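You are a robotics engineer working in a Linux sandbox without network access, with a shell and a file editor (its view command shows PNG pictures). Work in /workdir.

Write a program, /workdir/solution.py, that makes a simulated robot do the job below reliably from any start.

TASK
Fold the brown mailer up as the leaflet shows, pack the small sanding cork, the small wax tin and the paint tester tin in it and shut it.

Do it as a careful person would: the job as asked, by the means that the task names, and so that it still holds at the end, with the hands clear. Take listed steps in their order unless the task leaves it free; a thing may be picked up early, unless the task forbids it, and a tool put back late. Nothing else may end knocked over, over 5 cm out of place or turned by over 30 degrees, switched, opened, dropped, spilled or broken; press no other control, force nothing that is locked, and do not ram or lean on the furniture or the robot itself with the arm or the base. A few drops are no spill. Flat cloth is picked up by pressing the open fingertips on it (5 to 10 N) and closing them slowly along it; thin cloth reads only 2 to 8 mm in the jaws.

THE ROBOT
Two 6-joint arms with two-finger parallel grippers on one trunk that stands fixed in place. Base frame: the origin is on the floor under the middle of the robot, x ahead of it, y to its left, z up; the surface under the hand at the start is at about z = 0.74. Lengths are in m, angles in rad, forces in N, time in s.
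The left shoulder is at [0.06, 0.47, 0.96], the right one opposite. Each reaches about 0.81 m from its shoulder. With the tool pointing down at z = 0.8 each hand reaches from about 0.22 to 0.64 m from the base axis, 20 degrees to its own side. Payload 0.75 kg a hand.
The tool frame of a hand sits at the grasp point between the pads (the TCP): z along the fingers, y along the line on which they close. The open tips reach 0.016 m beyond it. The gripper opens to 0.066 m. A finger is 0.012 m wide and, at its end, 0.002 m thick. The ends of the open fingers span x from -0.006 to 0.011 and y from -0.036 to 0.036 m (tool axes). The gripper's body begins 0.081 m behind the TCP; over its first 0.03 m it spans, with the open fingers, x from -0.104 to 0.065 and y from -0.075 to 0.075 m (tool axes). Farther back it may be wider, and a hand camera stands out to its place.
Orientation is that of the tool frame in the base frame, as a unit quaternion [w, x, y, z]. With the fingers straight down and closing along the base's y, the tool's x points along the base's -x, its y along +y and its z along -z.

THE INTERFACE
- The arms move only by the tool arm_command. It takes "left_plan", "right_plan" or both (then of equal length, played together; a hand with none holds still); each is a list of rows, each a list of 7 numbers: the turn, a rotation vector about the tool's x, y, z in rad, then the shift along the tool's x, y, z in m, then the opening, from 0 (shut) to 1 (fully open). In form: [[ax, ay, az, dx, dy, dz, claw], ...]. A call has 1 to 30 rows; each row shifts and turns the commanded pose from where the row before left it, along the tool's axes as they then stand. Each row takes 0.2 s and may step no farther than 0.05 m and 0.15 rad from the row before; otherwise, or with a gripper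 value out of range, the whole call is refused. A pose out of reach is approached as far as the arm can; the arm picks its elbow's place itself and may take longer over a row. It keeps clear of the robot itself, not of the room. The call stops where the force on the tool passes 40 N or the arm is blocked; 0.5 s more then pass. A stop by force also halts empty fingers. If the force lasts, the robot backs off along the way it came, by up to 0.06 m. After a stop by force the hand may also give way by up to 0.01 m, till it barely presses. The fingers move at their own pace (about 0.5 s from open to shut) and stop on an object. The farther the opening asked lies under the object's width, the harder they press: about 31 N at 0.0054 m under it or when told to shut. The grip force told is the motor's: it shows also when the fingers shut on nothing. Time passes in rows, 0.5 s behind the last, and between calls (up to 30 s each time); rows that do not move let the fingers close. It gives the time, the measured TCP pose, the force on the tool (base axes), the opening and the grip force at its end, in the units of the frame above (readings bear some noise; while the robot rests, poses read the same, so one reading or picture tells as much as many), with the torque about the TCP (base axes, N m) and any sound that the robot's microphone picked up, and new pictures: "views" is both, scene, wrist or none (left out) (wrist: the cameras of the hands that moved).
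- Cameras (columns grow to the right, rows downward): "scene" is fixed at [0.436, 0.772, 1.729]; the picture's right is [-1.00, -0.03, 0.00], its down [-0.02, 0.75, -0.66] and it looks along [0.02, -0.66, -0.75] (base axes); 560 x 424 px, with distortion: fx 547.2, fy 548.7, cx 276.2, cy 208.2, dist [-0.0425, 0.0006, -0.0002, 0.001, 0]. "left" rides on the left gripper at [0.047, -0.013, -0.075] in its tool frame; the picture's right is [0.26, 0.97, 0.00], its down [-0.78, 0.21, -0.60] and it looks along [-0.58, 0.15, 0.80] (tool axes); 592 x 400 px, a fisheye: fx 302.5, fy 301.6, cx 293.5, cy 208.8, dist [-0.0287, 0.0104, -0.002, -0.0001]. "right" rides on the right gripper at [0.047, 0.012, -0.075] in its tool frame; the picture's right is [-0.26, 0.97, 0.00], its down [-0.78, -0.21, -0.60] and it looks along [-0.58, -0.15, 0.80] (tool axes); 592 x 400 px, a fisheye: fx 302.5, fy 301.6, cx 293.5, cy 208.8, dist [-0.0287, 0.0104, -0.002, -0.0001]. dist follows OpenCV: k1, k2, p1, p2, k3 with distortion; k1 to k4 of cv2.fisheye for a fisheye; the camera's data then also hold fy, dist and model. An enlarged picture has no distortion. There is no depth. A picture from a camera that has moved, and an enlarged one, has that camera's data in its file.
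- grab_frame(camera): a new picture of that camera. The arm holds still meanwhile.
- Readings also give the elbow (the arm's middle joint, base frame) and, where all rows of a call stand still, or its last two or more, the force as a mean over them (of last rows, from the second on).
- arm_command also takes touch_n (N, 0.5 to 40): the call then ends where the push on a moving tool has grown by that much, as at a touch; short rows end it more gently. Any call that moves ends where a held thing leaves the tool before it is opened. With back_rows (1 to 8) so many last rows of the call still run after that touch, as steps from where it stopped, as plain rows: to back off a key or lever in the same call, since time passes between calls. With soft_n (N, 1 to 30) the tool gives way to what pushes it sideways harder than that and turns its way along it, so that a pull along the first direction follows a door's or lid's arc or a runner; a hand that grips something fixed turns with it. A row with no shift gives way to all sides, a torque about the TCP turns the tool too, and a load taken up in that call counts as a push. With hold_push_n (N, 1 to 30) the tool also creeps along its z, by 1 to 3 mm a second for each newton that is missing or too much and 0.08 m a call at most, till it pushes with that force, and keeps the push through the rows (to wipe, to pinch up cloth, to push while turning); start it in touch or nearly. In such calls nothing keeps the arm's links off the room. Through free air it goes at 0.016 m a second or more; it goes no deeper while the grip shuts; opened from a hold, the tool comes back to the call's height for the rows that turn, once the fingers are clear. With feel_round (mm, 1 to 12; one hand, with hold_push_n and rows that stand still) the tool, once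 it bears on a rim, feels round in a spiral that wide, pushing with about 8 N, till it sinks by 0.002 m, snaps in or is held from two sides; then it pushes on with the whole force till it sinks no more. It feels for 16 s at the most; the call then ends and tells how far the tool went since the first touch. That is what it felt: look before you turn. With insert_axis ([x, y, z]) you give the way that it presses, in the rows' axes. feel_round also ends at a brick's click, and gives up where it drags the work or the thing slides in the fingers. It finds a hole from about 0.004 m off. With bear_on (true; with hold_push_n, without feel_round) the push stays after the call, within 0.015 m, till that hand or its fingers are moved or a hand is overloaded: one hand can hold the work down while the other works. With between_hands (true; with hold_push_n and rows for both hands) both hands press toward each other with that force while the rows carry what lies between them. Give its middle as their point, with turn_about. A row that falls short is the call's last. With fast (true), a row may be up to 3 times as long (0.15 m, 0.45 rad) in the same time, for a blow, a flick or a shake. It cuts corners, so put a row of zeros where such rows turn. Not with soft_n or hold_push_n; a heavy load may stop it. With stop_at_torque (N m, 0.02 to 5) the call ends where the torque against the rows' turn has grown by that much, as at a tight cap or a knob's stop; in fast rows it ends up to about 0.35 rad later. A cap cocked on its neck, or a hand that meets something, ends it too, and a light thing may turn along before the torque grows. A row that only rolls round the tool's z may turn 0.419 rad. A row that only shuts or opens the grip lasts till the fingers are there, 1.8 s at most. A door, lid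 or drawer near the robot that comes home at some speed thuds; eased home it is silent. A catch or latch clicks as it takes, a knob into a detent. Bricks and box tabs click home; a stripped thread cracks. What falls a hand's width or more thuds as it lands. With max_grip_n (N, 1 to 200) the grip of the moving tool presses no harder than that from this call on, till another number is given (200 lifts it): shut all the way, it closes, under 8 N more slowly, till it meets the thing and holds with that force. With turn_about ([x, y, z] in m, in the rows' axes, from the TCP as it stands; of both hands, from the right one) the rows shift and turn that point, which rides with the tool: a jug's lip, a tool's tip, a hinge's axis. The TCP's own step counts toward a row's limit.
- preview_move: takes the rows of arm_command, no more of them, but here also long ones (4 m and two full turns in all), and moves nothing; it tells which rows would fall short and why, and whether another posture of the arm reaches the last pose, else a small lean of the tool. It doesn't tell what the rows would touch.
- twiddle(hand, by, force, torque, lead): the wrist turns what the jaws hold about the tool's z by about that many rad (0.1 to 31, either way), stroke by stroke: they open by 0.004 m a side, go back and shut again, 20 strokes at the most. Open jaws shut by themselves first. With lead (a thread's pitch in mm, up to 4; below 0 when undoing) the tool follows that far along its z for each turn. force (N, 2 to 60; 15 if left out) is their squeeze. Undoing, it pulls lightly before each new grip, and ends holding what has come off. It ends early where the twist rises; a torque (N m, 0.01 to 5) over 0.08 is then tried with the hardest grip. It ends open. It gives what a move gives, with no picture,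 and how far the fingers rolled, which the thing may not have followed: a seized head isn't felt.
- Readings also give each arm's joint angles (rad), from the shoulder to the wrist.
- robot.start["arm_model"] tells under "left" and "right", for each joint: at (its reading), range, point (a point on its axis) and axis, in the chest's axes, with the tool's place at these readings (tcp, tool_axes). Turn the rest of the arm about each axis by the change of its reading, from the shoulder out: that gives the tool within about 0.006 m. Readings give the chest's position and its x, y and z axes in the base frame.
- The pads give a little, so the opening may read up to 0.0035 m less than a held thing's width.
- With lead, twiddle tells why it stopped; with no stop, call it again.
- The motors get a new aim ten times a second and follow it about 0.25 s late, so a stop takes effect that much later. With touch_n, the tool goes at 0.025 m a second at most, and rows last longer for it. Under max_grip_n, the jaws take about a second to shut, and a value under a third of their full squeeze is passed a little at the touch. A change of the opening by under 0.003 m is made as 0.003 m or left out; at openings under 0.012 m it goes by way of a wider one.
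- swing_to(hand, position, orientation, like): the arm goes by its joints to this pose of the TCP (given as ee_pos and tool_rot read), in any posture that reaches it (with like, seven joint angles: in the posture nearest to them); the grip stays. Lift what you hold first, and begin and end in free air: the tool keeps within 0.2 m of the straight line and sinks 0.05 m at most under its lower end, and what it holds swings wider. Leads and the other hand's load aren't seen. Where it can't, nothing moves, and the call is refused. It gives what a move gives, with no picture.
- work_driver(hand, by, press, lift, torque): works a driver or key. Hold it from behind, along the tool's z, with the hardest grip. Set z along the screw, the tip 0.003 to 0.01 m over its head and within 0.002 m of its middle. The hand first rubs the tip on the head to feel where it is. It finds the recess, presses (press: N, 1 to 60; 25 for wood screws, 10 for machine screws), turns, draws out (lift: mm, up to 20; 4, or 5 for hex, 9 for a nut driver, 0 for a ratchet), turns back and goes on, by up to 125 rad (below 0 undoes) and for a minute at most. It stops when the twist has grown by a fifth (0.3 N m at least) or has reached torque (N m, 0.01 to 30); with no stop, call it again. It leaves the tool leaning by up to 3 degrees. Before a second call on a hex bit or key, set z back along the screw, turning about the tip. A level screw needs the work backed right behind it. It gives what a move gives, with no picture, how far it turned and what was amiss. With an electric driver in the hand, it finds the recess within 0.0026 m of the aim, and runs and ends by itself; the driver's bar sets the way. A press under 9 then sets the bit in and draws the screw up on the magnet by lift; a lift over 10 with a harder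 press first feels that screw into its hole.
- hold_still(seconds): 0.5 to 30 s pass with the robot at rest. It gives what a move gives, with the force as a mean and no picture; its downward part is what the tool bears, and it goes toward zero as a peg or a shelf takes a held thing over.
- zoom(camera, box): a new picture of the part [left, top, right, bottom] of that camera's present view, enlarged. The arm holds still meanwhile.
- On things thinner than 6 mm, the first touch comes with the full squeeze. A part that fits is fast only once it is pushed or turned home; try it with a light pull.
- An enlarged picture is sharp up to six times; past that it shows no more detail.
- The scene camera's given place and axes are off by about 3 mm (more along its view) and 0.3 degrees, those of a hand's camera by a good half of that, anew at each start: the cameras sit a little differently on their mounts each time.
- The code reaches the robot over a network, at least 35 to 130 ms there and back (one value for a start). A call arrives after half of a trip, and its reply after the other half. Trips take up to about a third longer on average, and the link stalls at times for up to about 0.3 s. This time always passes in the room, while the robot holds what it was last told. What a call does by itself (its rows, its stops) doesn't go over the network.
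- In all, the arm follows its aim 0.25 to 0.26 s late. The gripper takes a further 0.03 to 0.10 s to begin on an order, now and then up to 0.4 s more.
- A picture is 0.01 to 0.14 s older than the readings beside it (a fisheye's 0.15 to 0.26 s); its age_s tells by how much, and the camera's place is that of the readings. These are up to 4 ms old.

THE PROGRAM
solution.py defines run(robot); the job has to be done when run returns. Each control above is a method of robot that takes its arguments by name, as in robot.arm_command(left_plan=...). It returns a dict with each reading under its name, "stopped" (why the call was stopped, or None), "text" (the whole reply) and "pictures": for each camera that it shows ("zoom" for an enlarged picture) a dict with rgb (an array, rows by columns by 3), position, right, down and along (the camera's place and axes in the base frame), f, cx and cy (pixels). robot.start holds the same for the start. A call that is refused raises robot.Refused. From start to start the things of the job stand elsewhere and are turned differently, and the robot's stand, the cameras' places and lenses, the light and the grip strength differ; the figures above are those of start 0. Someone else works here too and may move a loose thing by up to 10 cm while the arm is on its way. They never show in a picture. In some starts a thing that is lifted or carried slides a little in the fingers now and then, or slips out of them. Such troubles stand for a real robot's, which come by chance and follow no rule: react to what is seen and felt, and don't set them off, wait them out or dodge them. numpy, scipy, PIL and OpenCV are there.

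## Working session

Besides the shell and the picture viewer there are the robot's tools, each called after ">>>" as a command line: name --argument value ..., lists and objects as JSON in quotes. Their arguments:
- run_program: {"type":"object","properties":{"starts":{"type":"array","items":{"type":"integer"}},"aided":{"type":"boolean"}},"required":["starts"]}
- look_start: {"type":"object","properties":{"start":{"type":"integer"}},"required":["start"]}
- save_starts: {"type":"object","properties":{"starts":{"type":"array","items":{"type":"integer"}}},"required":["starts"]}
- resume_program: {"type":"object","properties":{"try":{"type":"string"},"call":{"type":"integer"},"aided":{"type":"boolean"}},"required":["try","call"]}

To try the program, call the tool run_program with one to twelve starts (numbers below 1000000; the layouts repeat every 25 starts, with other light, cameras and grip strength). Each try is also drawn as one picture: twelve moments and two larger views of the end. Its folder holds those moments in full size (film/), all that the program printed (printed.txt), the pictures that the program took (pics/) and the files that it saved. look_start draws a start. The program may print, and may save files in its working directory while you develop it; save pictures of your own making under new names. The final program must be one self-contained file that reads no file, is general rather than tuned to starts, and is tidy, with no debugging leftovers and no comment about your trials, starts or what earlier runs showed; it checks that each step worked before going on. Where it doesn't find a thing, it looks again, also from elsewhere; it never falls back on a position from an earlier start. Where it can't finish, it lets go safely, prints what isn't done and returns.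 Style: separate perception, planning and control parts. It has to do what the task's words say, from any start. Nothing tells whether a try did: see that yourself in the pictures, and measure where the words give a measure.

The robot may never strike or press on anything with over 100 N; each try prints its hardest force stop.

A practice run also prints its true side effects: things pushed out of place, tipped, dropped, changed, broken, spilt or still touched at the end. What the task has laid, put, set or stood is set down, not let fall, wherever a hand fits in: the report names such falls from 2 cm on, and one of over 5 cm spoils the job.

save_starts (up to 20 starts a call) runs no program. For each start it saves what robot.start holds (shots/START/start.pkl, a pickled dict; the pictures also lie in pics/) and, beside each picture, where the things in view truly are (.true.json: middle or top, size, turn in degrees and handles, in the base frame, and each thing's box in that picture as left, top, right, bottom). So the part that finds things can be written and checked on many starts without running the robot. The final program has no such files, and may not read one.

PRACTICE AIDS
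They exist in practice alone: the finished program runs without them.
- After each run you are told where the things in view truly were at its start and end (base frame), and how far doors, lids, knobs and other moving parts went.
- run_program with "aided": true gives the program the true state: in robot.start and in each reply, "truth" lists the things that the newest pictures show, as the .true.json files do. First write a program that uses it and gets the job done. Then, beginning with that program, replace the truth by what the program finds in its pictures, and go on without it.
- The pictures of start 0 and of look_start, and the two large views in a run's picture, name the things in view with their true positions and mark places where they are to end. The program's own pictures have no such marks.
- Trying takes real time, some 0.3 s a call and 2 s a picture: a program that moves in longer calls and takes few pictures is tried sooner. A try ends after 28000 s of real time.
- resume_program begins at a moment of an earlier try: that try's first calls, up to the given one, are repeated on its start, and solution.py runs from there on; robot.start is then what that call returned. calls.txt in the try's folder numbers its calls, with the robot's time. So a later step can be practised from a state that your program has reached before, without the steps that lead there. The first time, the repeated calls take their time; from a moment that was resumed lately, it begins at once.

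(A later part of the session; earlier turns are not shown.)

```bash
cd /workdir && cat src/b_model.py && cat src/e_control.py
```

```text
# ======================================================================================
# The mailer. Its frame lies on the table under the middle of the floor panel:
# x (u) runs toward the lid, y (v) to the left, z up. Panels are given as they lie flat.
# ======================================================================================

CARD = 2.7
HALF_DEPTH, HALF_WIDTH, WALL = 54.0, 88.3, 58.0
EAR_V, WALL_TOP_V, INNER_V, INNER_END_V = 85.0, 146.4, 153.2, 207.7
LID_U, TUCK_U, TUCK_END_U, WING_V = 112.0, 216.0, 266.7, 77.0
EAR_END_V, WING_END_V = 133.7, 125.3


class Panel:
    """A stiff panel on a crease. `creased` lists the polygon's sides that are creases, not cuts."""

    def __init__(self, parent, hinge, outward, polygon, creased):
        self.parent = parent
        self.hinge = np.array([*hinge, CARD / 2])
        self.outward = np.array([*outward, 0.0])
        self.axis = np.cross(self.outward, EZ)
        self.polygon = np.array(polygon, float)
        self.creased = [i % len(polygon) for i in creased]

    def turned(self, angle):
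        return turn_about(self.hinge, self.axis, angle)


def _both_halves(half):
    return half + [(u, -v) for u, v in half[::-1]]


def _build_panels():
    panels = {
        "floor": Panel(None, (0, 0), (1, 0), _both_halves([(-54, 88.3), (54, 88.3)]), [0, 1, 2, 3]),
        "front": Panel("floor", (-HALF_DEPTH, 0), (-1, 0),
                       _both_halves([(-54, 85), (-112, 85), (-112, 10.5), (-104.5, 7.4), (-101.5, 0.1)]), [0, -2, -1]),
        "back": Panel("floor", (HALF_DEPTH, 0), (1, 0), _both_halves([(54, 85), (112, 85)]), [0, 1, 2, 3]),
        "lid": Panel("back", (LID_U, 0), (1, 0), _both_halves([(112, 77), (216, 77)]), [0, 1, 2, 3]),
        "tuck": Panel("lid", (TUCK_U, 0), (1, 0), _both_halves(
            [(216, 72.3), (246.7, 72.3), (254.4, 70.8), (260.8, 66.4), (265.2, 60), (266.7, 52.3)]), [-1]),
    }
    ear = [(57, 85), (57, 129.7), (61, 133.7), (93.7, 133.7), (108.2, 109.3), (109.2, 85)]
    wing = [(114, 77), (116, 87.3), (122.3, 97.3), (130.7, 107), (143, 116.7), (158, 125.3), (191.7, 125.3), (208.5, 77)]
    inner = [(50.7, 153.2), (48, 207.7), (39, 207.7), (37, 210.7), (20, 210.7), (18, 207.7)]
    for s in SIDES:
        for name, parent, polygon, creased in (
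            ("front ear", "front", [(-u, v) for u, v in ear], [-1]),
            ("back ear", "back", ear, [-1]),
            ("outer", "floor", [(-55, 88.3), (-55, 146.4), (55, 146.4), (55, 88.3)], [1, 3]),
            ("top", ("outer", s), [(-51, 146.4), (-51, 153.2), (51, 153.2), (51, 146.4)], [1, 3]),
            ("inner", ("top", s), [(-u, v) for u, v in inner] + inner[::-1], [-1]),
            ("wing", "lid", wing, [-1]),
        ):
            panels[name, s] = Panel(parent, (0, s * polygon[0][1]), (0, s), [(u, s * v) for u, v in polygon], creased)
    return panels


PANELS = _build_panels()
BACK, FRONT = 1, -1
WALL_AT = {BACK: "back", FRONT: "front"}
EAR_AT = {BACK: "back ear", FRONT: "front ear"}
ROLLED = {"outer": 89.6, "top": 82.0, "inner": 98.0, "front ear": 89.6, "back ear": 89.6}
SIDE_PANELS = ("outer", "top", "inner")

# Creases that hang on each other are told apart by trying the shapes in which they can come to rest.
USUAL_FOLDS = [{(name, side): angle for name, angle in zip(SIDE_PANELS, angles)} for side in SIDES
               for angles in ((0, 5, 5), (25, 12, 6), (49, 30, 8), (51, 43, 69), (65, 47, 50), (82, 45, 55), (90, 82, 98))]
USUAL_FOLDS += [{"lid": lid, "tuck": tuck}
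                for lid, tuck in ((0, 0), (0, 52), (15, 55), (30, 58), (45, 62), (60, 70), (75, 90), (85, 60), (90, 90))]


def label(name):
    return name if isinstance(name, str) else f"{NAME[name[1]]} {name[0]}"


def hangs_on(name, other):
    return name is not None and (name == other or hangs_on(PANELS[name].parent, other))


def as_left(name, side):
    """What a panel is to the left hand, if it is `name` to the hand on `side`."""
    return name if isinstance(name, str) else (name[0], name[1] * side)


def kept(angle, seconds=1.0):
    """About where a crease comes to rest after it has been held at `angle`."""
    return np.interp(seconds, [1, 6, 20], [0.52, 0.62, 0.655]) * (angle - 12.5)


class Mailer:
    """Where the mailer lies, how far each crease is folded, and which sides are locked by their tabs."""

    locked = ()

    def __init__(self, frame, folds=None, locked=()):
        self.frame, self.locked = frame, locked
        self.folds = {name: 0.0 for name in PANELS} | (folds or {}) | self.locked_folds()

    def at(self, frame):
        return Mailer(frame, self.folds, self.locked)

    def folded(self, folds):
        return Mailer(self.frame, self.folds | folds, self.locked)

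    def differs(self, folds):
        return max((abs(angle - self.folds[name]) for name, angle in folds.items()), default=0.0)

    def is_rolled(self, side):
        return self.folds["outer", side] > 80 and self.folds["top", side] + self.folds["inner", side] > 150

    def locked_folds(self):
        walls = {"front": 89.6, "back": 89.6} if len(self.locked) == 2 else {}
        return {"floor": 0.0} | walls | {(name, side): angle for side in self.locked for name, angle in ROLLED.items()}

    def free_folds(self):
        return {name: angle for name, angle in self.folds.items() if name not in self.locked_folds()}

    def folds_from(self, side):
        return {as_left(name, side): angle for name, angle in self.folds.items()}

    def placement(self, name):
        """Takes a point of a panel from the flat blank to the mailer's frame."""
        panel = PANELS[name]
        if panel.parent is None:
            return np.eye(4)
        return self.placement(panel.parent) @ panel.turned(self.folds[name])

    def placements(self):
        """For each panel, the pose that takes its points from the flat blank to the base frame."""
        placed = {None: self.frame}
        for name, panel in PANELS.items():
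            placed[name] = placed[panel.parent] @ panel.turned(self.folds[name]) if self.folds[name] else placed[panel.parent]
        return np.array([placed[name] for name in PANELS])


class Thing(NamedTuple):
    """A thing to pack. Its frame lies under its middle; the jaws close along its y, across `width`.

    Its top's colour, against the table's, is given by ranges of log(red / blue) and of how much log(red / green) exceeds a third of that.
    """

    name: str
    length: float
    width: float
    height: float
    is_round: bool
    brownness: tuple
    redness: tuple

    @property
    def radius(self):
        return self.width / 2 if self.is_round else np.hypot(self.length, self.width) / 2


CORK = Thing("sanding cork", 68.0, 44.0, 19.0, False, (0.47, 1.2), (0.01, 0.2))
WAX = Thing("wax tin", 50.0, 50.0, 20.0, True, (-0.1, 0.3), (-0.12, -0.012))
PAINT = Thing("paint tester tin", 44.0, 44.0, 26.0, True, (0.4, 1.4), (-0.2, -0.005))
THINGS = (CORK, WAX, PAINT)


# ======================================================================================
# Control
# ======================================================================================


class Servo:
    """How far a command must lead the soft, sticky joints. A Kalman filter refines it in free air.

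    The state: the error of the reckoned command pose, then for each joint a factor on its friction,
    a factor on its sag, and a drifting remainder.
    """

    FRICTION = np.array([2.0, 1.3, 3.0, 2.0, 4.0, 2.0]) / 1000
    FRICTION_PER_LEVER = np.array([0.0, 2.75, 1.3, 3.0, 3.0, 0.0]) / 1e5
    SAG_PER_LEVER = np.array([0.0, 4.35, 2.4, 8.0, 8.0, 0.0]) / 1e5
    STIFFNESS = np.array([70.0, 300.0, 250.0, 20.0, 100.0, 10.0]) * 1000  # N mm per rad
    NOISE = np.repeat([0.7, 0.004], 3)
    DRIFT = np.repeat([0.0, 0.0, 0.0, 0.0004], 6)

    def __init__(self, side, q):
        self.side = side
        self.factors = np.repeat([1.0, 1.0, 0.0], 6)
        self.covariance = np.diag(np.repeat([0.0, 0.2, 0.2, 0.001], 6) ** 2)
        self.restart(q)

    def restart(self, q):
        """Takes the pose at `q` as a rough guess of the robot's present command."""
        self.aim, self.sense, self.strain = q, np.zeros(6), np.zeros(6)
        self.command = forward(self.side, q)
        self.anchor = self.command[:3, 3]
        self.covariance[:6], self.covariance[:, :6] = 0.0, 0.0
        self.covariance[:6, :6] = np.diag(np.repeat([6.0, 0.025], 3) ** 2)

    def _lead_terms(self):
        lever = jacobian(self.side, self.aim, [0, 0, -130])[2]
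        friction = self.sense * (self.FRICTION + self.FRICTION_PER_LEVER * np.abs(lever))
        return np.hstack([np.diag(friction), np.diag(self.SAG_PER_LEVER * lever), np.eye(6)])

    def command_for(self, aim, push):
        strain = jacobian(self.side, aim)[:3].T @ push / self.STIFFNESS
        self.sense = np.clip(self.sense + (aim - self.aim + 0.15 * (strain - self.strain)) / 0.0006, -1, 1)
        self.aim, self.strain = aim, strain
        return forward(self.side, aim + self._lead_terms() @ self.factors + strain)

    def learn(self, q):
        """Takes in where the joints came to rest after a move through free air."""
        J = jacobian(self.side, q)
        spread = np.eye(6)
        spread[:3, 3:] = np.cross(np.eye(3), apply(self.command, TIP) - self.anchor).T
        H = np.hstack([spread, -J @ self._lead_terms()])
        P = self.covariance + np.diag(self.DRIFT**2)
        S = H @ P @ H.T + np.diag(self.NOISE**2)
        surprise = J @ (q - self.aim)
        if surprise @ np.linalg.solve(S, surprise) > 60:
            self.covariance = P + np.diag((3 * self.DRIFT) ** 2)
            return
        gain = np.linalg.solve(S, H @ P).T
        change = gain @ surprise
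        self.covariance = P - gain @ S @ gain.T
        self.factors += change[6:]
        self.command = shifted(nudge(change) @ shifted(self.command, -self.anchor), self.anchor)


class Arm:
    """One arm: its readings, its calibration and the step that it was last sent to."""

    def __init__(self, side, reply):
        self.side = side
        self.read(reply)
        self.linkage = Linkage(side, inverse(forward(side, self.q)) @ View.reported_frame(reply["pictures"][NAME[side]]))
        self.servo = Servo(side, self.q)
        self.opening, self.push = self.width, np.zeros(3)

    def read(self, reply):
        name, s = NAME[self.side], -self.side
        q = np.array(reply[name + "_joint angles"])[[0, 1, 3, 4, 5, 6]] * [s, 1, 1, s, 1, s]
        missing = 1000 * np.array(reply[name + "_ee_pos"]) - forward(self.side, q)[:3, 3]
        self.q = q + np.linalg.pinv(jacobian(self.side, q, np.zeros(3))[:3]) @ missing
        self.width = 1000 * reply[name + "_width"]
        self.force = np.array(reply[name + "_ft_force"])

    @property
    def pose(self):
        return self.linkage.tool(self.q)

    @property
    def goal(self):
        return Step(self.linkage.tool(self.servo.aim), self.opening, self.push)

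    @property
    def spheres(self):
        return arm_spheres(self.linkage, self.q, self.width)

    @property
    def miss(self):
        """From where the fingertips were sent to where they are."""
        return apply(self.pose, TIP) - apply(self.goal.pose, TIP)

    def command_for(self, step):
        self.opening, self.push = step.opening, step.push
        return self.servo.command_for(self.linkage.joints(step.pose), step.push)

    def row_to(self, command):
        change = inverse(self.servo.command) @ command
        self.servo.command = command
        claw = np.clip(self.opening / FULL_OPENING, 0, 1)
        return [float(x) for x in (*rotvec(change[:3, :3]), *change[:3, 3] / 1000, claw)]

    def stopped(self):
        """A stop leaves the arm at rest where it is, under a command that has to be guessed anew."""
        self.servo.restart(self.q)
        self.servo.command = self.servo.command_for(self.q, np.zeros(3))
        self.push = np.zeros(3)


def rows_between(A, B, speed, turn_speed=0.13):
    way = np.linalg.norm(apply(B, TIP) - apply(A, TIP))
    angle = np.linalg.norm(rotvec(A[:3, :3].T @ B[:3, :3]))
    return max(1, int(np.ceil(max(way / speed, angle / turn_speed))))


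class Rig:
    """Moves the hands along true poses, given in the base frame."""

    def __init__(self, robot):
        self.robot = robot
        self.arms = {side: Arm(side, robot.start) for side in SIDES}
        self.clicks = 0
        self.scene = View(robot.start["pictures"]["scene"])
        self.whites = {}
        self.calibration = Calibration({side: arm.linkage for side, arm in self.arms.items()}, self.scene.frame)

    def calibrate(self, calibration):
        self.calibration, self.scene.frame = calibration, calibration.scene
        for side, arm in self.arms.items():
            arm.linkage = calibration.arms[side]

    def move(self, side, steps, speed=12.0, free=False, carrying=False):
        self.follow({side: steps}, speed, free, carrying)

    def follow(self, paths, speed=12.0, free=False, carrying=False):
        """Takes each hand in `paths` straight from step to step, all in time; `speed` is in mm a row.

        `free` says that the hands touch nothing at the end.
        """
        dense = {side: [self.arms[side].goal] for side in paths}
        for steps in zip(*paths.values()):
            legs = [(dense[side][-1], step) for side, step in zip(paths, steps)]
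            rows = max(rows_between(a.pose, b.pose, speed) for a, b in legs)
            for side, (a, b) in zip(paths, legs):
                dense[side] += [a.toward(b, (i + 1) / rows) for i in range(rows)]
        self._play({side: steps[1:] for side, steps in dense.items()}, free, carrying)

    def travel(self, side, step, blocks, carrying=False):
        """Takes a hand through free air to its step, round the `blocks` and the other arm."""
        arm, other = self.arms[side], self.arms[-side]
        if np.allclose(step.pose, arm.goal.pose, atol=1e-3) and step.opening == arm.opening:
            return
        room = Room(arm.linkage, max(step.opening, arm.width), blocks, other.spheres)
        way = room.way(arm.servo.aim, arm.linkage.joints(step.pose))
        self._play({side: [Step(arm.linkage.tool(q), step.opening) for q in way[1:]]}, True, carrying)

    def wait(self, seconds):
        self._read(self.robot.hold_still(seconds=seconds))

    def hand_view(self, side):
        return self._view(self.robot.grab_frame(camera=NAME[side])["pictures"][NAME[side]], side, self.arms[side].q)

    def scene_view(self, point, radius):
        """The scene camera's view, enlarged to show what lies within `radius` of a point."""
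        scene = self.scene
        half = radius * scene.focal / np.linalg.norm(point - scene.frame[:3, 3]) * [1, 0.75]
        corners = np.clip(scene.project(point) + [-half, half], 0, scene.rgb.shape[1::-1])
        reply = self.robot.zoom(camera="scene", box=[int(c) for c in corners.ravel()])
        return self._view(reply["pictures"]["zoom"], None, None)

    def _view(self, picture, side, q):
        spheres = {arm.side: arm.spheres for arm in self.arms.values()}
        view = View(picture, self.calibration.camera(side, q), self.whites.get(side), spheres, side, q)
        self.whites[side] = view.white
        return view

    def _play(self, paths, free, carrying):
        arms = [self.arms[side] for side in paths]
        for arm in arms:
            for step in paths[arm.side]:
                arm.linkage.joints(step.pose)
        plans, step_of_row = {arm.side: [] for arm in arms}, []
        for number, steps in enumerate(zip(*paths.values())):
            aims = [arm.servo.aim for arm in arms]
            legs = [(arm.servo.command, arm.command_for(step)) for arm, step in zip(arms, steps)]
            swing = np.abs(np.subtract(aims, [arm.servo.aim for arm in arms])).max()
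            rows = max(1 + int(swing / 0.25), *(rows_between(A, B, 45.0, 0.148) for A, B in legs))
            step_of_row += [number] * rows
            for arm, (A, B) in zip(arms, legs):
                plans[arm.side] += [arm.row_to(blend(A, B, (i + 1) / rows)) for i in range(rows)]
        for first in range(0, len(step_of_row), 30):
            reply = self.robot.arm_command(**{NAME[side] + "_plan": plan[first:first + 30] for side, plan in plans.items()})
            self._read(reply)
            why = reply["stopped"] or (re.search("from this posture|out of reach", reply["text"]) and "the arm could not follow")
            if why:
                rest = {side: [arm.goal] * (step_of_row[-1] + 1) for side, arm in self.arms.items()} | paths
                for arm in self.arms.values():
                    arm.stopped()
                # Card that slides through loose jaws is reported as a lost load, too.
                if "left the tool" not in why or carrying:
                    raise Trouble(why)
                reached = step_of_row[first + int(re.search(r"row (\d+)", why)[1]) - 1]
                return self._play({side: steps[reached:] for side, steps in rest.items()}, False, carrying)
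        if free:
            for arm in arms:
                arm.servo.learn(arm.q)

    def _read(self, reply):
        self.clicks += str(reply.get("heard")).count("click")
        for arm in self.arms.values():
            arm.read(reply)
```

```bash
cd /workdir && cat src/c_percept.py
```

```text
# ======================================================================================
# Perception
# ======================================================================================


class View:
    """A picture with its camera, whose `frame` has the columns right, down, along and position.

    `white` is the table's colour in that camera. `arms` holds, for each side, the spheres that covered
    that arm. A hand's camera has its `side` and the arm's joint readings `q`.
    """

    def __init__(self, picture, frame=None, white=None, arms=None, side=None, q=None):
        self.arms, self.side, self.q = arms, side, q
        self.rgb = np.asarray(picture["rgb"])
        self.white = white if white is not None else table_colour(self.rgb)
        self.focal = np.array([picture["f"], picture.get("fy", picture["f"])])
        self.centre = np.array([picture["cx"], picture["cy"]])
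        self.model, self.dist = picture.get("model"), picture.get("dist")
        self.frame = frame if frame is not None else self.reported_frame(picture)

    @staticmethod
    def reported_frame(picture):
        R = Rotation.from_matrix(np.stack([picture[k] for k in ("right", "down", "along")], 1)).as_matrix()
        return pose(R, 1000 * np.asarray(picture["position"]))

    def project(self, points, frame=None):
        x, y, z = np.moveaxis(apply(inverse(self.frame if frame is None else frame), points), -1, 0)
        if self.model == "fisheye":
            r = np.hypot(x, y) + 1e-9
            angle = np.minimum(np.arctan2(r, z), 1.6)
            scale = angle * np.polyval([*self.dist[::-1], 1], angle**2) / r
            x, y = x * scale, y * scale
        else:
            x, y = x / np.maximum(z, 1), y / np.maximum(z, 1)
            if self.dist is not None:
                k1, k2, p1, p2, k3 = self.dist
                r2 = np.minimum(x * x + y * y, 2)
                gain = 1 + k1 * r2 + k2 * r2**2 + k3 * r2**3
                x, y = (x * gain + 2 * p1 * x * y + p2 * (r2 + 2 * x * x),
                        y * gain + p1 * (r2 + 2 * y * y) + 2 * p2 * x * y)
        return np.stack([x, y], -1) * self.focal + self.centre

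    def shows(self, pixels, margin=3):
        return np.all((pixels > margin) & (pixels < np.array(self.rgb.shape[1::-1]) - 1 - margin), axis=-1)

    def behind_robot(self, points):
        eye, (stand_x, _, stand_z) = self.frame[:3, 3], apply(*STAND)
        under_stand = eye[0] + (points[..., 0] - eye[0]) * (stand_z - eye[2]) / (points[..., 2] - eye[2]) < stand_x
        centres, radii = np.vstack(list(self.arms.values())) - eye, np.tile(ARM_RADII, 2)
        along = unit(points - eye) @ centres.T
        between = (along > radii + 10) & (along < np.linalg.norm(points - eye, axis=-1)[..., None])
        return np.any(between & ((centres**2).sum(1) - along**2 < radii**2), axis=-1) | (under_stand & (points[..., 2] < stand_z))

    @cached_property
    def colours(self):
        return cv2.GaussianBlur((self.rgb * (self.white.mean() / self.white)).astype(np.float32), (0, 0), 0.6)

    @cached_property
    def lit(self):
        """0 on the robot and on what else is dark, 1 elsewhere."""
        dark = cv2.morphologyEx((self.colours[..., 0] < 70).astype(np.uint8), cv2.MORPH_OPEN, np.ones((9, 9)))
        return 1.0 - cv2.dilate(dark, np.ones((5, 5)))

    @cached_property
    def hues(self):
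        """The logarithms of red over blue and of red over green."""
        logs = np.log(cv2.GaussianBlur(self.colours, (0, 0), 0.8) + 8)
        return logs[..., 0] - logs[..., 2], logs[..., 0] - logs[..., 1]

    @cached_property
    def cardness(self):
        """1 on what has the colour of the card, -1 on what is pale, and 0 in the dark."""
        pale = self.colours[..., 0] > 0.55 * np.percentile(self.colours[::4, ::4, 0], 80)
        return np.clip((self.hues[0] - 0.19) / 0.08, -1.0 * pale, 1) * self.lit

    @cached_property
    def contrasts(self):
        """Brownness and brightness, each as a share of that of the brightest card nearby."""
        red, _, blue = np.moveaxis(self.colours, -1, 0)
        light = cv2.GaussianBlur(cv2.dilate(red, np.ones((15, 15))), (0, 0), 5) + 20
        return (red - blue) / (0.3 * light), red / light


def table_colour(rgb):
    """The table is the least brown of the large, bright things in view."""
    colours = cv2.blur(rgb, (5, 5))[::4, ::4].reshape(-1, 3) + 1.0
    colours = colours[colours[:, 0] > 0.6 * np.percentile(colours[:, 0], 90)]
    brown = np.log(colours[:, 0] / colours[:, 2])
    return np.median(colours[brown < np.percentile(brown, 10) + 0.12], axis=0)


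def sample(image, pixels):
    return map_coordinates(image, [pixels[..., 1], pixels[..., 0]], order=1, cval=0.0)


# ---- the mailer's edges in a picture


def _rims():
    """Points all round each panel as it lies flat: the panel's number, the place, the way out, and whether it is a crease."""
    rims = []
    for number, panel in enumerate(PANELS.values()):
        sense = np.sign(cv2.contourArea(panel.polygon.astype(np.float32), True))
        corners = np.c_[panel.polygon, np.full(len(panel.polygon), CARD / 2)]
        for i, (a, b) in enumerate(zip(corners, np.roll(corners, -1, axis=0))):
            count = int(np.linalg.norm(b - a) / 4.5)
            rims += [(number, a + (k + 0.5) / count * (b - a), sense * np.cross(unit(b - a), EZ), i in panel.creased)
                     for k in range(count)]
    return [np.array(column) for column in zip(*rims)]


RIM_PANEL, RIM_PLACE, RIM_OUT, RIM_CREASED = _rims()
PANEL_BOUNDS = [ConvexHull(panel.polygon).equations for panel in PANELS.values()]


class Edges:
    """The rim points that a camera should see as edges. `placements` has a row of panel poses for each case.

    Only the panels in `hiding`, as they stand in the first case, are taken to hide or back an edge.
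    """

    def __init__(self, view, camera, placements, rims=slice(None), hiding=range(len(PANELS))):
        case, rim = (grid.ravel() for grid in np.meshgrid(np.arange(len(placements)), np.arange(len(RIM_PANEL))[rims]))
        T, eye = placements[case, RIM_PANEL[rim]], camera[:3, 3]
        middle = np.einsum("nij,nj->ni", T[:, :3, :3], RIM_PLACE[rim]) + T[:, :3, 3]
        out, up = np.einsum("nij,nj->ni", T[:, :3, :3], RIM_OUT[rim]), T[:, :3, 2]
        sight = unit(eye - middle)
        facing, facing_cut = (sight * up).sum(1), (sight * out).sum(1)
        face = np.sign(facing)
        points = middle + CARD / 2 * face[:, None] * up
        pixels = view.project(points, camera)
        across = unit(view.project(points + 0.1 * np.cross(out, up), camera) - pixels) @ [[0, 1], [-1, 0]]
        across *= np.sign(((view.project(points + 0.1 * out, camera) - pixels) * across).sum(1))[:, None]
        cut = ((view.project(2 * middle - points, camera) - pixels) * across).sum(1).clip(0) * ~RIM_CREASED[rim]
        near, far = (np.min([ray_hits(placements[0, k], PANEL_BOUNDS[k], eye, middle + beyond * out) for k in hiding], axis=0)
                     for beyond in (1.5, 4.5))
        backed = np.isfinite(np.minimum(near, far))
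        seen = view.shows(pixels) & (near > 0.999) & (sample(view.lit, pixels) > 0.9) & (np.abs(facing) > -0.15 * facing_cut)
        seen &= ~RIM_CREASED[rim] | (~backed & (facing < -0.15))
        seen[seen] = ~view.behind_robot(apply(view.frame @ inverse(camera), points[seen]))
        self.view = view
        self.case, self.rim, self.pixels, self.across, self.cut, self.backed = (
            column[seen] for column in (case, rim, pixels, across, cut, backed))
        self.length = np.hypot(facing, facing_cut)[seen]
        self.plain = ~self.backed | (self.cut > 1)  # the others show only where the light falls differently
        self.flat = RIM_PLACE[self.rim] + CARD / 2 * face[seen, None] * EZ

    def response(self, shifts):
        """For each edge and each shift across it, how much the picture looks like the end of a face there.

        The card's brown ends there, and where the cut is turned toward the camera, it shows as a dark line.
        """
        brownness, brightness = self.view.contrasts

        def drop(image, beyond):
            inside, outside = (sample(image, self.pixels[:, None] + (shifts + beyond + d)[..., None] * self.across[:, None])
                               for d in (-1.3, 1.3))
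            return inside - outside

        step = drop(brownness, 0)
        line = drop(brightness, 0) - drop(brightness, self.cut[:, None])
        return np.where(self.backed[:, None], np.abs(step), step) + line

    def find(self, reach):
        """How far across each edge the picture has it, within `reach` pixels, and whether it has it at all."""
        shifts = np.linspace(-reach, reach, 49)
        response = self.response(shifts)
        best = (response * (1 - 0.02 * np.abs(shifts).clip(3, 25))).argmax(1)
        strong = response[np.arange(len(best)), best] > np.where(self.backed, 0.15, 0.25)
        return shifts[best], strong & (np.abs(shifts[best]) < reach)

    def moved(self, camera, placements):
        """How far across themselves the edges move when the camera and the panels stand like this."""
        T = placements[RIM_PANEL[self.rim]]
        points = np.einsum("nij,nj->ni", T[:, :3, :3], self.flat) + T[:, :3, 3]
        return ((self.view.project(points, camera) - self.pixels) * self.across).sum(1)


def ray_hits(placement, bounds, eye, points):
    """At which multiple of the way from the eye to each point a panel is met; infinite where it is not."""
    eye, points = apply(inverse(placement), eye), apply(inverse(placement), points)
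    share = (CARD / 2 - eye[2]) / (points[:, 2] - eye[2] + 1e-9)
    met = eye[:2] + share[:, None] * (points - eye)[:, :2]
    return np.where((share > 0) & np.all(met @ bounds[:, :2].T + bounds[:, 2] < 0, axis=1), share, np.inf)


def settle(views, stage, x, spreads, reaches):
    """Adjusts the numbers `x`, believed to lie within `spreads` of zero, till the edges lie on those in the views.

    `stage(x)` gives a camera pose and the panels' poses for each view.
    """
    x = np.array(x, float) / spreads
    for reach in reaches:
        edges = [Edges(view, camera, placements[None]) for view, (camera, placements) in zip(views, stage(x * spreads))]
        shifts, found = (np.concatenate(column) for column in zip(*(e.find(reach) for e in edges)))
        slopes = np.array([np.concatenate([e.moved(*setting) for e, setting in zip(edges, stage((x + dx) * spreads))])
                           for dx in 1e-3 * np.eye(len(x))]).T / 1e-3
        change = np.zeros(len(x))
        for scale in np.array([1, 0.5, 0.3, 0.2, 0.2]) * reach:
            weighted = slopes.T * found / (1 + ((shifts - slopes @ change) / scale) ** 2) / max(1.5, reach / 2) ** 2
            change = np.linalg.solve(weighted @ slopes + np.eye(len(x)), weighted @ shifts - x)
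        x += change
    return x * spreads


def agreement(views, cameras, mailer):
    """For each panel, how many edge points should be seen in the views, and how many of them are."""
    counts = np.zeros((2, len(PANELS)))
    for view, camera in zip(views, cameras):
        edges = Edges(view, camera, mailer.placements()[None])
        found = edges.find(2.5)[1]
        for count, which in zip(counts, (found | edges.plain, found)):
            np.add.at(count, RIM_PANEL[edges.rim[which]], 1)
    return counts


# ---- finding the mailer


ALL_PLACES = np.mgrid[180:640:23, -420:260:23, -180:180:12].reshape(3, -1).T


def rough_frame(views, mailer, anywhere):
    """The frame in which the mailer best covers what looks like card: near where it is thought to be, or anywhere."""
    T = Mailer(np.eye(4), mailer.folds).placements()[RIM_PANEL]
    thought = place_of(mailer.frame)

    def card_at(places, every, beyond):
        points = np.einsum("nij,nj->ni", T[:, :3, :3], RIM_PLACE + beyond * RIM_OUT) + T[:, :3, 3]
        (x, y, yaw), (u, v, z) = np.moveaxis(places[..., None], -2, 0), points[::every].T
        world = np.stack([x + u * cosd(yaw) - v * sind(yaw), y + u * sind(yaw) + v * cosd(yaw), TABLE_Z + z + 0 * x], -1)
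        return np.array([sample(view.cardness, view.project(world)) for view in views])

    def cover(places, every, slack):
        inside, outside = card_at(places, every, -slack), card_at(places, every, slack)
        scores = np.minimum(inside, 2 * inside) + 3 * inside.clip(0) * (-outside).clip(0)
        return scores.mean((0, -1)) - np.abs(wrap(places[..., 2] - thought[2])) / 9000

    places = thought[None]
    if anywhere:
        places = np.vstack([places, ALL_PLACES[np.argsort(-cover(ALL_PLACES, 17, 14))[:20]]])
    for step in (12, 12, 6, 6, 3, 3, 1.5):
        around = places[:, None] + step * np.array(list(product((0, -1, 1), (0, -1, 1), (0, -0.4, 0.4))))
        scores = cover(around, 5, max(step * 0.7, 3))
        places = around[np.arange(len(places)), scores.argmax(1)]
    return on_table(*places[scores.max(1).argmax()])


def search_fold(views, mailer, name):
    """The angle of a crease at which the panels that it carries show the most edges."""
    carried = [k for k, other in enumerate(PANELS) if hangs_on(other, name)]
    others = [k for k in range(len(PANELS)) if k not in carried]
    rims = np.flatnonzero(np.isin(RIM_PANEL, carried) & ~RIM_CREASED)
    angles = np.arange(-24, 92 if name == "lid" else 140, 1.0 if len(carried) > 3 else 2.0)
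    placements = np.array([mailer.folded({name: angle}).placements() for angle in angles])
    every = 1 + len(rims) // 90
    scores = -np.abs(angles - mailer.folds[name]) / 15
    for view in views:
        edges = Edges(view, view.frame, placements, rims[::every], others)
        taken = Edges(view, view.frame, placements[:1], ~np.isin(RIM_PANEL, carried) & ~RIM_CREASED, others).pixels
        new = cdist(edges.pixels, taken).min(1, initial=9) > 4
        strength = edges.response(np.arange(-2.0, 3.0)).max(1) / np.where(edges.backed, 0.12, 0.25)
        evidence = np.clip(strength - 1, np.where(edges.plain, -1, -0.2), np.where(new, 1, 0.2))
        scores += every * np.bincount(edges.case, evidence * edges.length, len(angles))
    return angles[scores.argmax()] if scores.max() > 4 else mailer.folds[name]


class Fit(NamedTuple):
    """A mailer, and for each panel how many of its edge points should be seen and how many are."""

    mailer: Mailer
    due: np.ndarray
    seen: np.ndarray

    def score(self):
        return (2 * self.seen - self.due).sum()


def refine_mailer(views, mailer, loose):
    """The best fit near the mailer that is given."""
    folds = [12.0 if name in loose else 4.0 if name in mailer.free_folds() else 0.001 for name in PANELS]
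    spreads = np.r_[10, 10, 0.7, 0.01, 0.01, 0.1, folds, np.tile(np.repeat([0.4, 0.002], 3), len(views))]

    def unpack(x):
        place, folds, errors = np.split(x, [6, 6 + len(PANELS)])
        return (mailer.at(mailer.frame @ nudge(place)).folded({name: mailer.folds[name] + d for name, d in zip(PANELS, folds)}),
                [view.frame @ nudge(error) for view, error in zip(views, errors.reshape(-1, 6))])

    def stage(x):
        fitted, cameras = unpack(x)
        return zip(cameras, [fitted.placements()] * len(views))

    fitted, cameras = unpack(settle(views, stage, 0 * spreads, spreads, (10, 6, 4, 3)))
    return Fit(fitted, *agreement(views, cameras, fitted))


def improved(views, fit, loose, doubtful):
    """Tries other angles for the creases in `doubtful`, and for those whose panels are not seen where they should be."""
    untried = USUAL_FOLDS
    for number, name in enumerate(PANELS):
        if name in fit.mailer.free_folds() and (name in doubtful or fit.due[number] - 1.6 * fit.seen[number] > 3):
            for folds in [{name: search_fold(views, fit.mailer, name)}] + [folds for folds in untried if name in folds]:
                if fit.mailer.differs(folds) > 2:
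                    fit = max(fit, refine_mailer(views, fit.mailer.folded(folds), [*loose, *folds]), key=Fit.score)
            untried = [folds for folds in untried if name not in folds]
    return fit


def fit_mailer(views, expected, loose):
    """The mailer as the views show it, or None.

    The creases named in `loose` may be far from what is expected; the first of them has to be in sight.
    """
    for anywhere in (False, True):
        fit = refine_mailer(views, expected.at(rough_frame(views, expected, anywhere)), loose)
        mailer, due, seen = improved(views, improved(views, fit, loose, loose), loose, ())
        in_doubt = any(seen[[hangs_on(other, name) for other in PANELS]].sum() < 8 for name in loose[:1])
        if seen.sum() > max(0.7 * due.sum(), 60) and not in_doubt:
            return mailer.at(on_table(*place_of(mailer.frame))).folded({"lid": min(mailer.folds["lid"], 90)})
    return None


# ---- calibration


def sight_blank(view, frame):
    """The camera pose, in the frame of the flat blank, from which it looks as in this view; or None."""
    blank, camera = Mailer(np.eye(4)), inverse(frame) @ view.frame
    rims = np.flatnonzero(~RIM_CREASED)[::3]
    inside, outside = (RIM_PLACE[rims] + d * RIM_OUT[rims] for d in (-5, 5))

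    def cover(camera):
        return (sample(view.cardness, view.project(inside, camera)) - sample(view.cardness, view.project(outside, camera))).sum()

    if view.side is None:
        camera = inverse(rough_frame([view], Mailer(frame), False)) @ view.frame
    else:
        camera = max((camera @ nudge([0, 0, 0, *turns]) for turns in product(np.arange(-4, 5) * 0.04, repeat=3)), key=cover)
    spreads = np.repeat([15.0, 0.06], 3)
    camera = camera @ nudge(settle([view], lambda x: [(camera @ nudge(x), blank.placements())], np.zeros(6), spreads,
                                   (24, 24, 16, 10, 6, 4, 3)))
    due, seen = agreement([view], [camera], blank).sum(1)
    return camera if seen > max(0.65 * due, 80) else None


def find_blank(views):
    """The frame of the flat blank, as well as uncalibrated cameras tell it; or None."""
    for view in sorted(views, key=lambda view: view.side is not None):
        frame = rough_frame([view], Mailer(BENCH), True)
        if sight_blank(view, frame) is not None:
            return frame
    return None


class Calibration(NamedTuple):
    arms: dict
    scene: np.ndarray

    def camera(self, side, q):
        return self.scene if side is None else self.arms[side].tool(q) @ self.arms[side].mount


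class Calibrator:
    """Works out how the arms and cameras truly stand from views of the flat blank."""

    ARM_SPREADS = np.array([[1.5, 1.5, 3, 0.003, 0.003, 0.003],  # the camera on the hand
                            [0.004, 0.008, 0.006, 0.05, 0.05, 0.05],  # the joints
                            [7, 4, 1, 0.005, 0.005, 0.015]])  # the base
    SCENE_SPREADS = np.array([3, 3, 6, 0.006, 0.006, 0.006])
    BLANK_SPREADS = np.array([30, 30, 0.01, 1e-4, 1e-4, 0.2])
    SIGHTING_NOISE = np.repeat([0.2, 0.001], 3)

    def __init__(self, reported):
        self.reported, self.frames, self.sightings = reported, [], []

    def _calibration(self, x):
        arms = {}
        for (side, arm), (mount, offsets, base) in zip(self.reported.arms.items(), x[:36].reshape(2, 3, 6)):
            at_shoulder = pose(p=shoulder(side))
            arms[side] = Linkage(side, arm.mount @ nudge(mount), offsets, at_shoulder @ nudge(base) @ inverse(at_shoulder))
        return Calibration(arms, self.reported.scene @ nudge(x[36:42]))

    def _add(self, view, frame):
        camera, flat = sight_blank(view, frame), Mailer(np.eye(4)).placements()
        if camera is not None:
            edges = Edges(view, camera, flat[None])
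            slopes = np.array([edges.moved(camera @ nudge(dx), flat) for dx in 1e-4 * np.eye(6)])[:, edges.find(2.5)[1]] / 1e-4
            weight = np.linalg.cholesky(np.linalg.inv(np.linalg.inv(slopes @ slopes.T) + np.diag(self.SIGHTING_NOISE**2))).T
            self.sightings.append((view.side, view.q, len(self.frames) - 1, inverse(camera), weight))

    def refined(self, views, frame):
        """The calibration that fits these views, with the blank at about `frame`, and all earlier ones."""
        self.frames.append(frame)
        for view in views:
            self._add(view, frame)
        spreads = np.concatenate([*self.ARM_SPREADS, *self.ARM_SPREADS, self.SCENE_SPREADS] + [self.BLANK_SPREADS] * len(self.frames))

        def misfits(x):
            calibration = self._calibration(x)
            blanks = [inverse(frame @ nudge(error)) for frame, error in zip(self.frames, x[42:].reshape(-1, 6))]
            return np.array([weight @ as_nudge(seen @ blanks[k] @ calibration.camera(side, q))
                             for side, q, k, seen, weight in self.sightings]).reshape(-1, 6)

        x, trust = 0 * spreads, 1.0
        for tolerance in (30, 10, 6, 6):
            x = least_squares(lambda x: np.r_[x / spreads, (trust * misfits(x)).ravel()], x, x_scale=spreads, max_nfev=6).x
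            trust = 1 / np.hypot(1, np.linalg.norm(misfits(x), axis=1, keepdims=True) / tolerance)
        return self._calibration(x)


# ---- finding the things


def table_grid(low, high, step, height):
    x, y = np.mgrid[low[0]:high[0]:step, low[1]:high[1]:step]
    return np.stack([x, y, np.full(x.shape, TABLE_Z + height)], -1)


def edge_field(images, least, blur):
    """Two maps that tell which way edges run; they fade where the slope is under `least`."""
    dx, dy = np.gradient(np.asarray(images, np.float32), axis=(1, 2))
    xx, xy, yy = (cv2.GaussianBlur(term.sum(0), (0, 0), blur) for term in (dx * dx, dx * dy, dy * dy))
    return np.array([xx - yy, 2 * xy]) / (xx + yy + least**2)


def pixels_per_mm(view, points):
    to_eye = view.frame[:3, 3] - points
    return view.focal[0] * to_eye[..., 2] / (to_eye**2).sum(-1)


def match_top(thing, view, grid, yaws, least_slope):
    """The place on a grid at which a thing's top fits the view best; and how well its outline and its colour do."""
    pixels, step = view.project(grid), grid[1, 0, 0] - grid[0, 0, 0]
    usable = view.shows(pixels) & (pixels_per_mm(view, grid) > 0.27) & (np.hypot(grid[..., 0], grid[..., 1]) < 800)
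    brown, red = (sample(hue, pixels) for hue in view.hues)
    colour = usable.astype(np.float32)
    for value, (low, high) in ((brown, thing.brownness), (red - 0.35 * brown, thing.redness)):
        colour *= (low < value) & (value < high)
    edges = edge_field([np.log(sample(c, pixels) + 30) for c in np.moveaxis(view.colours, -1, 0)], least_slope * step, 0.8) * usable
    across = np.arange(-(44 // step), 44 // step + 1) * step
    x, y = np.meshgrid(across, across, indexing="ij")
    matches = []
    for yaw in [0] if thing.is_round else yaws:
        beyond = np.hypot(x, y) - thing.radius if thing.is_round else np.maximum(
            np.abs(x * cosd(yaw) + y * sind(yaw)) - thing.length / 2, np.abs(y * cosd(yaw) - x * sind(yaw)) - thing.width / 2)
        top = np.clip(0.5 - beyond / step / 2, 0, 1)
        rim = edge_field([top], 2.0, 0.1)
        outline = sum(cv2.filter2D(e, -1, r) for e, r in zip(edges, rim)) / np.hypot(*rim).sum()
        filling = cv2.filter2D(colour, -1, top / top.sum())
        best = np.unravel_index((outline * (0.3 + filling)).argmax(), outline.shape)
        matches.append((on_table(*grid[best][:2], yaw), outline[best], filling[best]))
    return max(matches, key=lambda match: match[1] * (0.3 + match[2]))


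def find_thing(thing, view):
    """Where a thing seems to lie, or None; and whether it is seen well enough to be sure."""
    rough = place_of(match_top(thing, view, table_grid((190, -450), (720, 680), 2.0, thing.height + 1), range(0, 180, 10), 0.04)[0])
    grid = table_grid(rough[:2] - 50, rough[:2] + 50, 0.8, thing.height + 1)
    place, outline, filling = match_top(thing, view, grid, rough[2] + np.arange(-8, 9, 2), 0.05)
    if outline > 0.55 and filling > 0.35:
        return place, pixels_per_mm(view, place[:3, 3]) > 0.45
    return place if outline > 0.38 and filling > 0.45 else None, False


def bare_spots(view, spots):
    """Those of the spots round which nothing is seen to lie on the table."""
    around = table_grid((-48, -48), (49, 49), 4.0, -TABLE_Z)
    bare = []
    for spot in spots:
        points = apply(spot, around)
        pixels = view.project(points)
        slope = np.hypot(*np.gradient(np.log(sample(view.colours[..., 2], pixels) + 30)))
        seen = view.shows(pixels, 12) & ~view.behind_robot(points) & (np.linalg.norm(around, axis=-1) < 50)
        if np.sum((slope > 0.2) & (cv2.erode(seen.astype(np.uint8), np.ones((5, 5))) > 0)) < 8:
            bare.append(spot)
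    return bare
```

```bash
cd /workdir && cat exp/dev.py && cat exp/full.py && cat mk.sh && cat tools/h1.py && cat tools/sum.py
```

```text
# ---- development helpers (never in the final program)
import pickle,os,time
T0=time.time()
np.set_printoptions(precision=1,suppress=True,linewidth=200)
class Spy:
    def __init__(s,robot,n0=0): s.r=robot; s.start=robot.start; s.Refused=robot.Refused; s.n=n0; s.last=robot.start; s.th={}; s.t=0; s._t(robot.start)
    def _t(s,r):
        s.t=int(r.get('t') or s.t)
        for t in r.get('truth',[]): s.th[t['name'].replace('brown mailer ','')]=dict(t,n=s.n)
    def __getattr__(s,k):
        def f(**kw):
            s.n+=1; r=getattr(s.r,k)(**kw); s.last=r; s._t(r)
            ex={a:b for a,b in r.items() if a not in('text','t','truth','pictures','stops so far') and not a.startswith(('stopped ','left_','right_','chest','left joints','right joints')) and b}
            if ex: LOG('  call',s.n,str(ex)[:190])
            return r
        return f
    def ang(s,*names):
        return ' '.join(f"{n}={s.th[n]['now']:.0f}{'' if s.th[n]['n']==s.n else '?'}" for n in (names or [k for k,v in s.th.items() if abs(v.get('now',0))>1]) if n in s.th)
    def box(s):
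        if 'brown mailer' not in s.th: return ''
        t=s.th['brown mailer']; b=np.r_[np.array(t['centre'])*1000,t['yaw'],t['tilt']]
        if abs(b-s.__dict__.get('_b',0)).max()<1.5: return ''
        s._b=b; return 'box %d %d %d yaw %d tilt %d'%tuple(b)
def LOG(*a):
    with open('log.txt','a') as f: f.write(' '.join(map(str,a))+'\n')
TN={'front':'front wall','back':'back wall','lid':'lid','tuck':'tuck flap'}
for _s in SIDES:
    for _a,_b in (('front ear',)*2,('back ear',)*2,('outer','outer wall'),('top','wall top'),('inner','inner wall'),('wing','lid wing')): TN[_a,_s]=NAME[_s]+' '+_b
def short(n): return n if isinstance(n,str) else ''.join(w[0] for w in n[0].split())+'LR'[n[1]<0]
def true_mailer(R):
    if 'brown mailer' not in R.th: return Mailer(BENCH)
    t=R.th['brown mailer']; return Mailer(on_table(t['centre'][0]*1000,t['centre'][1]*1000,t['yaw']+90),{k:R.th[v]['now'] for k,v in TN.items() if v in R.th})
def changes(R):
    old=R.__dict__.setdefault('_a',{}); o=[]
    for k,v in TN.items():
        if v in R.th and abs(R.th[v]['now']-old.get(k,0))>1: old[k]=R.th[v]['now']; o.append(f'{short(k)}={old[k]:.0f}')
    return ' '.join(o)+' '+R.box()
class _P(pickle.Pickler):
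    def persistent_id(s,o):
        if isinstance(o,Spy): return 'robot'
        if isinstance(o,type) and globals().get(o.__name__) is o and o.__module__==Rig.__module__: return o.__name__
def save(job,name):
    R=job.rig.robot
    with open(f'ck_{name}.pkl','wb') as f: _P(f).dump((R.n,R.th,job))
    pass
def restore(robot):
    import base64,io
    R=Spy(robot)
    class U(pickle.Unpickler):
        def persistent_load(s,p): return R if p=='robot' else globals()[p]
    R.n,th,job=U(io.BytesIO(base64.b64decode(CK))).load(); R.th=th|R.th
    return job
SG=np.array([100,600,400,30,150,30.])
THN={CORK:'small sanding cork',WAX:'small wax tin',PAINT:'paint tester tin'}
G={}
def true_place(R,th):
    t=R.th.get(THN[th])
    return t and shifted(on_table(t['centre'][0]*1000,t['centre'][1]*1000,t['yaw']-90),EZ*(t['foot_top_z'][0]*1000-740))
def record(kind,views,**k):
    R=G['R']; V=[]
    for v in views: V.append({x:(y if x!='rgb' else cv2.imencode('.png',y)[1].tobytes()) for x,y in v.__dict__.items() if x in('rgb','arms','side','q','focal','centre','model','dist','frame','white')})
    m=true_mailer(R); j=G['job']; c=j.rig.calibration
    pickle.dump(dict(k,kind=kind,views=V,frame=m.frame,folds=m.folds,th=R.th,n=R.n,prior=j.mailer and (j.mailer.frame,j.mailer.folds),holds=j.holds,places={t.name:p for t,p in j.places.items()},cal=({s:tuple(l) for s,l in c.arms.items()},c.scene)),open(f'rec_{R.n:04d}_{kind}.pkl','wb'))
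def watch():
    o=dict(globals())
    def fb(views):
        r=o['find_blank'](views); record('blank',views); LOG('    blank',None if r is None else place_of(r),place_of(true_mailer(G['R']).frame)); return r
    def fm(views,m,loose):
        r=o['fit_mailer'](views,m,loose); R=G['R']; record('fit',views,loose=loose,expected=(m.frame,m.folds,m.locked),got=r and (r.frame,r.folds)); t=true_mailer(R)
        if r is None: LOG('    ??',R.n,'fit None',changes(R)); return r
        d=place_of(r.frame)-place_of(t.frame)-G.setdefault('gauge',0); fresh=lambda k:R.th.get(TN[k],{}).get('n',0)>=R.n-2
        bad=[f'{short(k)} {r.folds[k]:.0f}/{t.folds[k]:.0f}' for k in TN if fresh(k) and abs(r.folds[k]-t.folds[k])>4]
        if not R.th: LOG('    saw',R.n,place_of(r.frame).round(),*[f'{short(k)}={r.folds[k]:.0f}' for k in TN if abs(r.folds[k]-G.setdefault('f',{}).get(k,0))>3 or k in loose]); G['f']=r.folds
        elif bad or abs(d).max()>2.5: LOG('    ??',R.n,'fit',d,*bad); G['gauge']+=d*[1,1,0]
        return r
    def ft(th,view):
        r,sure=o['find_thing'](th,view); record('thing',[view]); t=true_place(G['R'],th)
        if not sure or t is None or abs((place_of(r)-place_of(t)-G.get('gauge',0))[:2]).max()>7: LOG('    ?',G['R'].n,th.name,sure,None if r is None else place_of(r).round(),None if t is None else place_of(t).round())
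        return r,sure
    def bs(view,spots): r=o['bare_spots'](view,spots); record('bare',[view],spots=spots); return r
    ref=Calibrator.refined
    def rf(s,views,frame):
        record('cal',views); r=ref(s,views,frame); LOG('    cal',len(views),len(s.sightings),*[(a.offsets*1000).round() for a in r.arms.values()]); return r
    Calibrator.refined=rf
    globals().update(find_blank=fb,fit_mailer=fm,find_thing=ft,bare_spots=bs)
def _hook():
    follow=Rig.follow
    def f(s,paths,*a,**k):
        try: follow(s,paths,*a,**k)
        finally:
            for side,steps in paths.items():
                R=s.robot; A=s.arms[side]; F=G['job'].mailer.frame; Q=F[:3,:3].T*np.array([[1],[side],[1]]); ch=changes(R)
                if ch.strip() or np.linalg.norm(A.miss)>4: LOG('   ',R.n,NAME[side][0],(Q@(apply(steps[-1].pose,TIP)-F[:3,3])).round().astype(int),'m',(Q@A.miss).round().astype(int),'f',(Q@(A.push+np.linalg.lstsq(jacobian(side,A.q)[:3].T/SG[:,None],A.servo.STIFFNESS*(A.servo.aim-A.q)/SG,rcond=None)[0])).round().astype(int),'w%.0f'%A.width,ch)
    Rig.follow=f
    def wrap(name,ck):
        g=getattr(Job,name)
        def h(s,*a,**k):
            R=s.rig.robot
            if ck=='stage': s.stage=name
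            if ck: save(s,'%04d'%R.n)
            LOG('#',R.n,name,*[getattr(x,'__name__',getattr(x,'name',x)) for x in a if not isinstance(x,np.ndarray)],'| t',R.t,'real',int(time.time()-T0),changes(R))
            return g(s,*a,**k)
        setattr(Job,name,h)
    for n in STAGES: wrap(n,'stage')
    for n in 'set_aside drag shift nip_ear raise_wall stand_wall_up turn_flap crimp_flap nip_side raise_side lock_side pack shut_lid'.split(): wrap(n,True)
    for n in ('let_go',): wrap(n,False)
    seek=Job.seek
    def sk(s,things,side):
        seek(s,things,side); R=s.rig.robot
        for th in things:
            t=R.th.get(THN[th])
            if t: LOG('    seen',th.name,np.array(t['centre'])*1000,t['yaw'],t['tilt'],'in box',apply(inverse(true_mailer(R).frame),np.array(t['centre'])*1000).round() if s.stage=='pack_things' else '')
    Job.seek=sk
STAGES='survey make_room fold_walls fold_ears fold_sides pack_things shut'.split()
_hook()
def print(*a): LOG('!!',*a)
def dev_run(robot,until=None,before=None):
    import traceback
    if 'CK' in globals(): job=restore(robot)
    else: job=Job(Spy(robot)); job.stage='survey'; job.rig.scene.rgb=np.broadcast_to(np.zeros((),bool),job.rig.scene.rgb.shape[:2]+(0,))
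    G.update(job=job,R=job.rig.robot)
    try:
        if before: before(job)
        for st in STAGES[STAGES.index(job.stage):]:
            getattr(job,st)()
            if st==until: break
        LOG('DONE',G['R'].n,G['R'].t,'real',int(time.time()-T0),changes(G['R'])); save(job,'%04d'%G['R'].n)
    except Exception: LOG('FAILED',G['R'].n,traceback.format_exc()[-700:])
def run(robot):
    watch(); dev_run(robot)
#!/bin/bash
# mk.sh exp/x.py [checkpoint.pkl]
cd /workdir; cat src/*.py exp/dev.py > solution.py
[ -n "$2" ] && echo "CK='$(base64 -w0 $2)'" >> solution.py
cat $1 >> solution.py; python3 -c "import ast;ast.parse(open('solution.py').read())"; date
# holder's fingertips in the box frame over time
import sys; sys.path.insert(0,'/workdir/tools')
from rec import *
g=load_src('d'); globals().update({k:v for k,v in g.items() if not k.startswith('__')})
ref=hand_spheres(rim_hold())[[0,8]]
for d in sorted(glob.glob('/workdir/runs/'+sys.argv[1]+'*')):
    o=[]
    for f in sorted(glob.glob(d+'/rec_*fit.pkl')):
        r=pickle.load(open(f,'rb'))
        for s,h in r['holds'].items():
            if h=='rim_hold' and r['got']:
                P=apply(inverse(r['got'][0]),r['views'][-1]['arms'][s][[0,8][::s]])*[1,s,1]-ref
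                o.append('%s u%.0f v%.1f,%.1f z%.1f'%('LR'[s<0],P[:,0].mean(),*P[:,1],P[:,2].mean()))
    print(d[-3:],' | '.join(o[:8]))
# summary of a batch's logs: extra actions, troubles, clicks, places in the box
import sys,glob,re
from collections import Counter
USUAL=dict(set_aside=3,drag=1,nip_ear=2,raise_wall=2,stand_wall_up=2,turn_flap=7,crimp_flap=6,nip_side=2,raise_side=2,lock_side=2,pack=3,shut_lid=1,shift=0,let_go=0)
for d in sorted(glob.glob('/workdir/runs/'+sys.argv[1]+'*')):
    L=open(d+'/log.txt').read(); C=Counter(re.findall(r'^# \d+ (\w+)',L,re.M))
    rubs=[len(re.findall(r'85   2\]',p)) for p in L.split('lock_side')[1:3]]
    box=[re.findall(n+r'.*in box \[(.*)\]',L) for n in ('cork','wax tin','tester tin')]
    print(d[-9:],*re.findall(r'^(DONE|FAILED)',L,re.M),*[f'{k}{C[k]-v:+d}' for k,v in USUAL.items() if C[k]!=v],'rubs',rubs,'clicks',L.count('click'),'None',L.count('fit None'),'!!',L.count('!!'),[tuple(int(float(x)) for x in b[-1].split()) for b in box if b])
```

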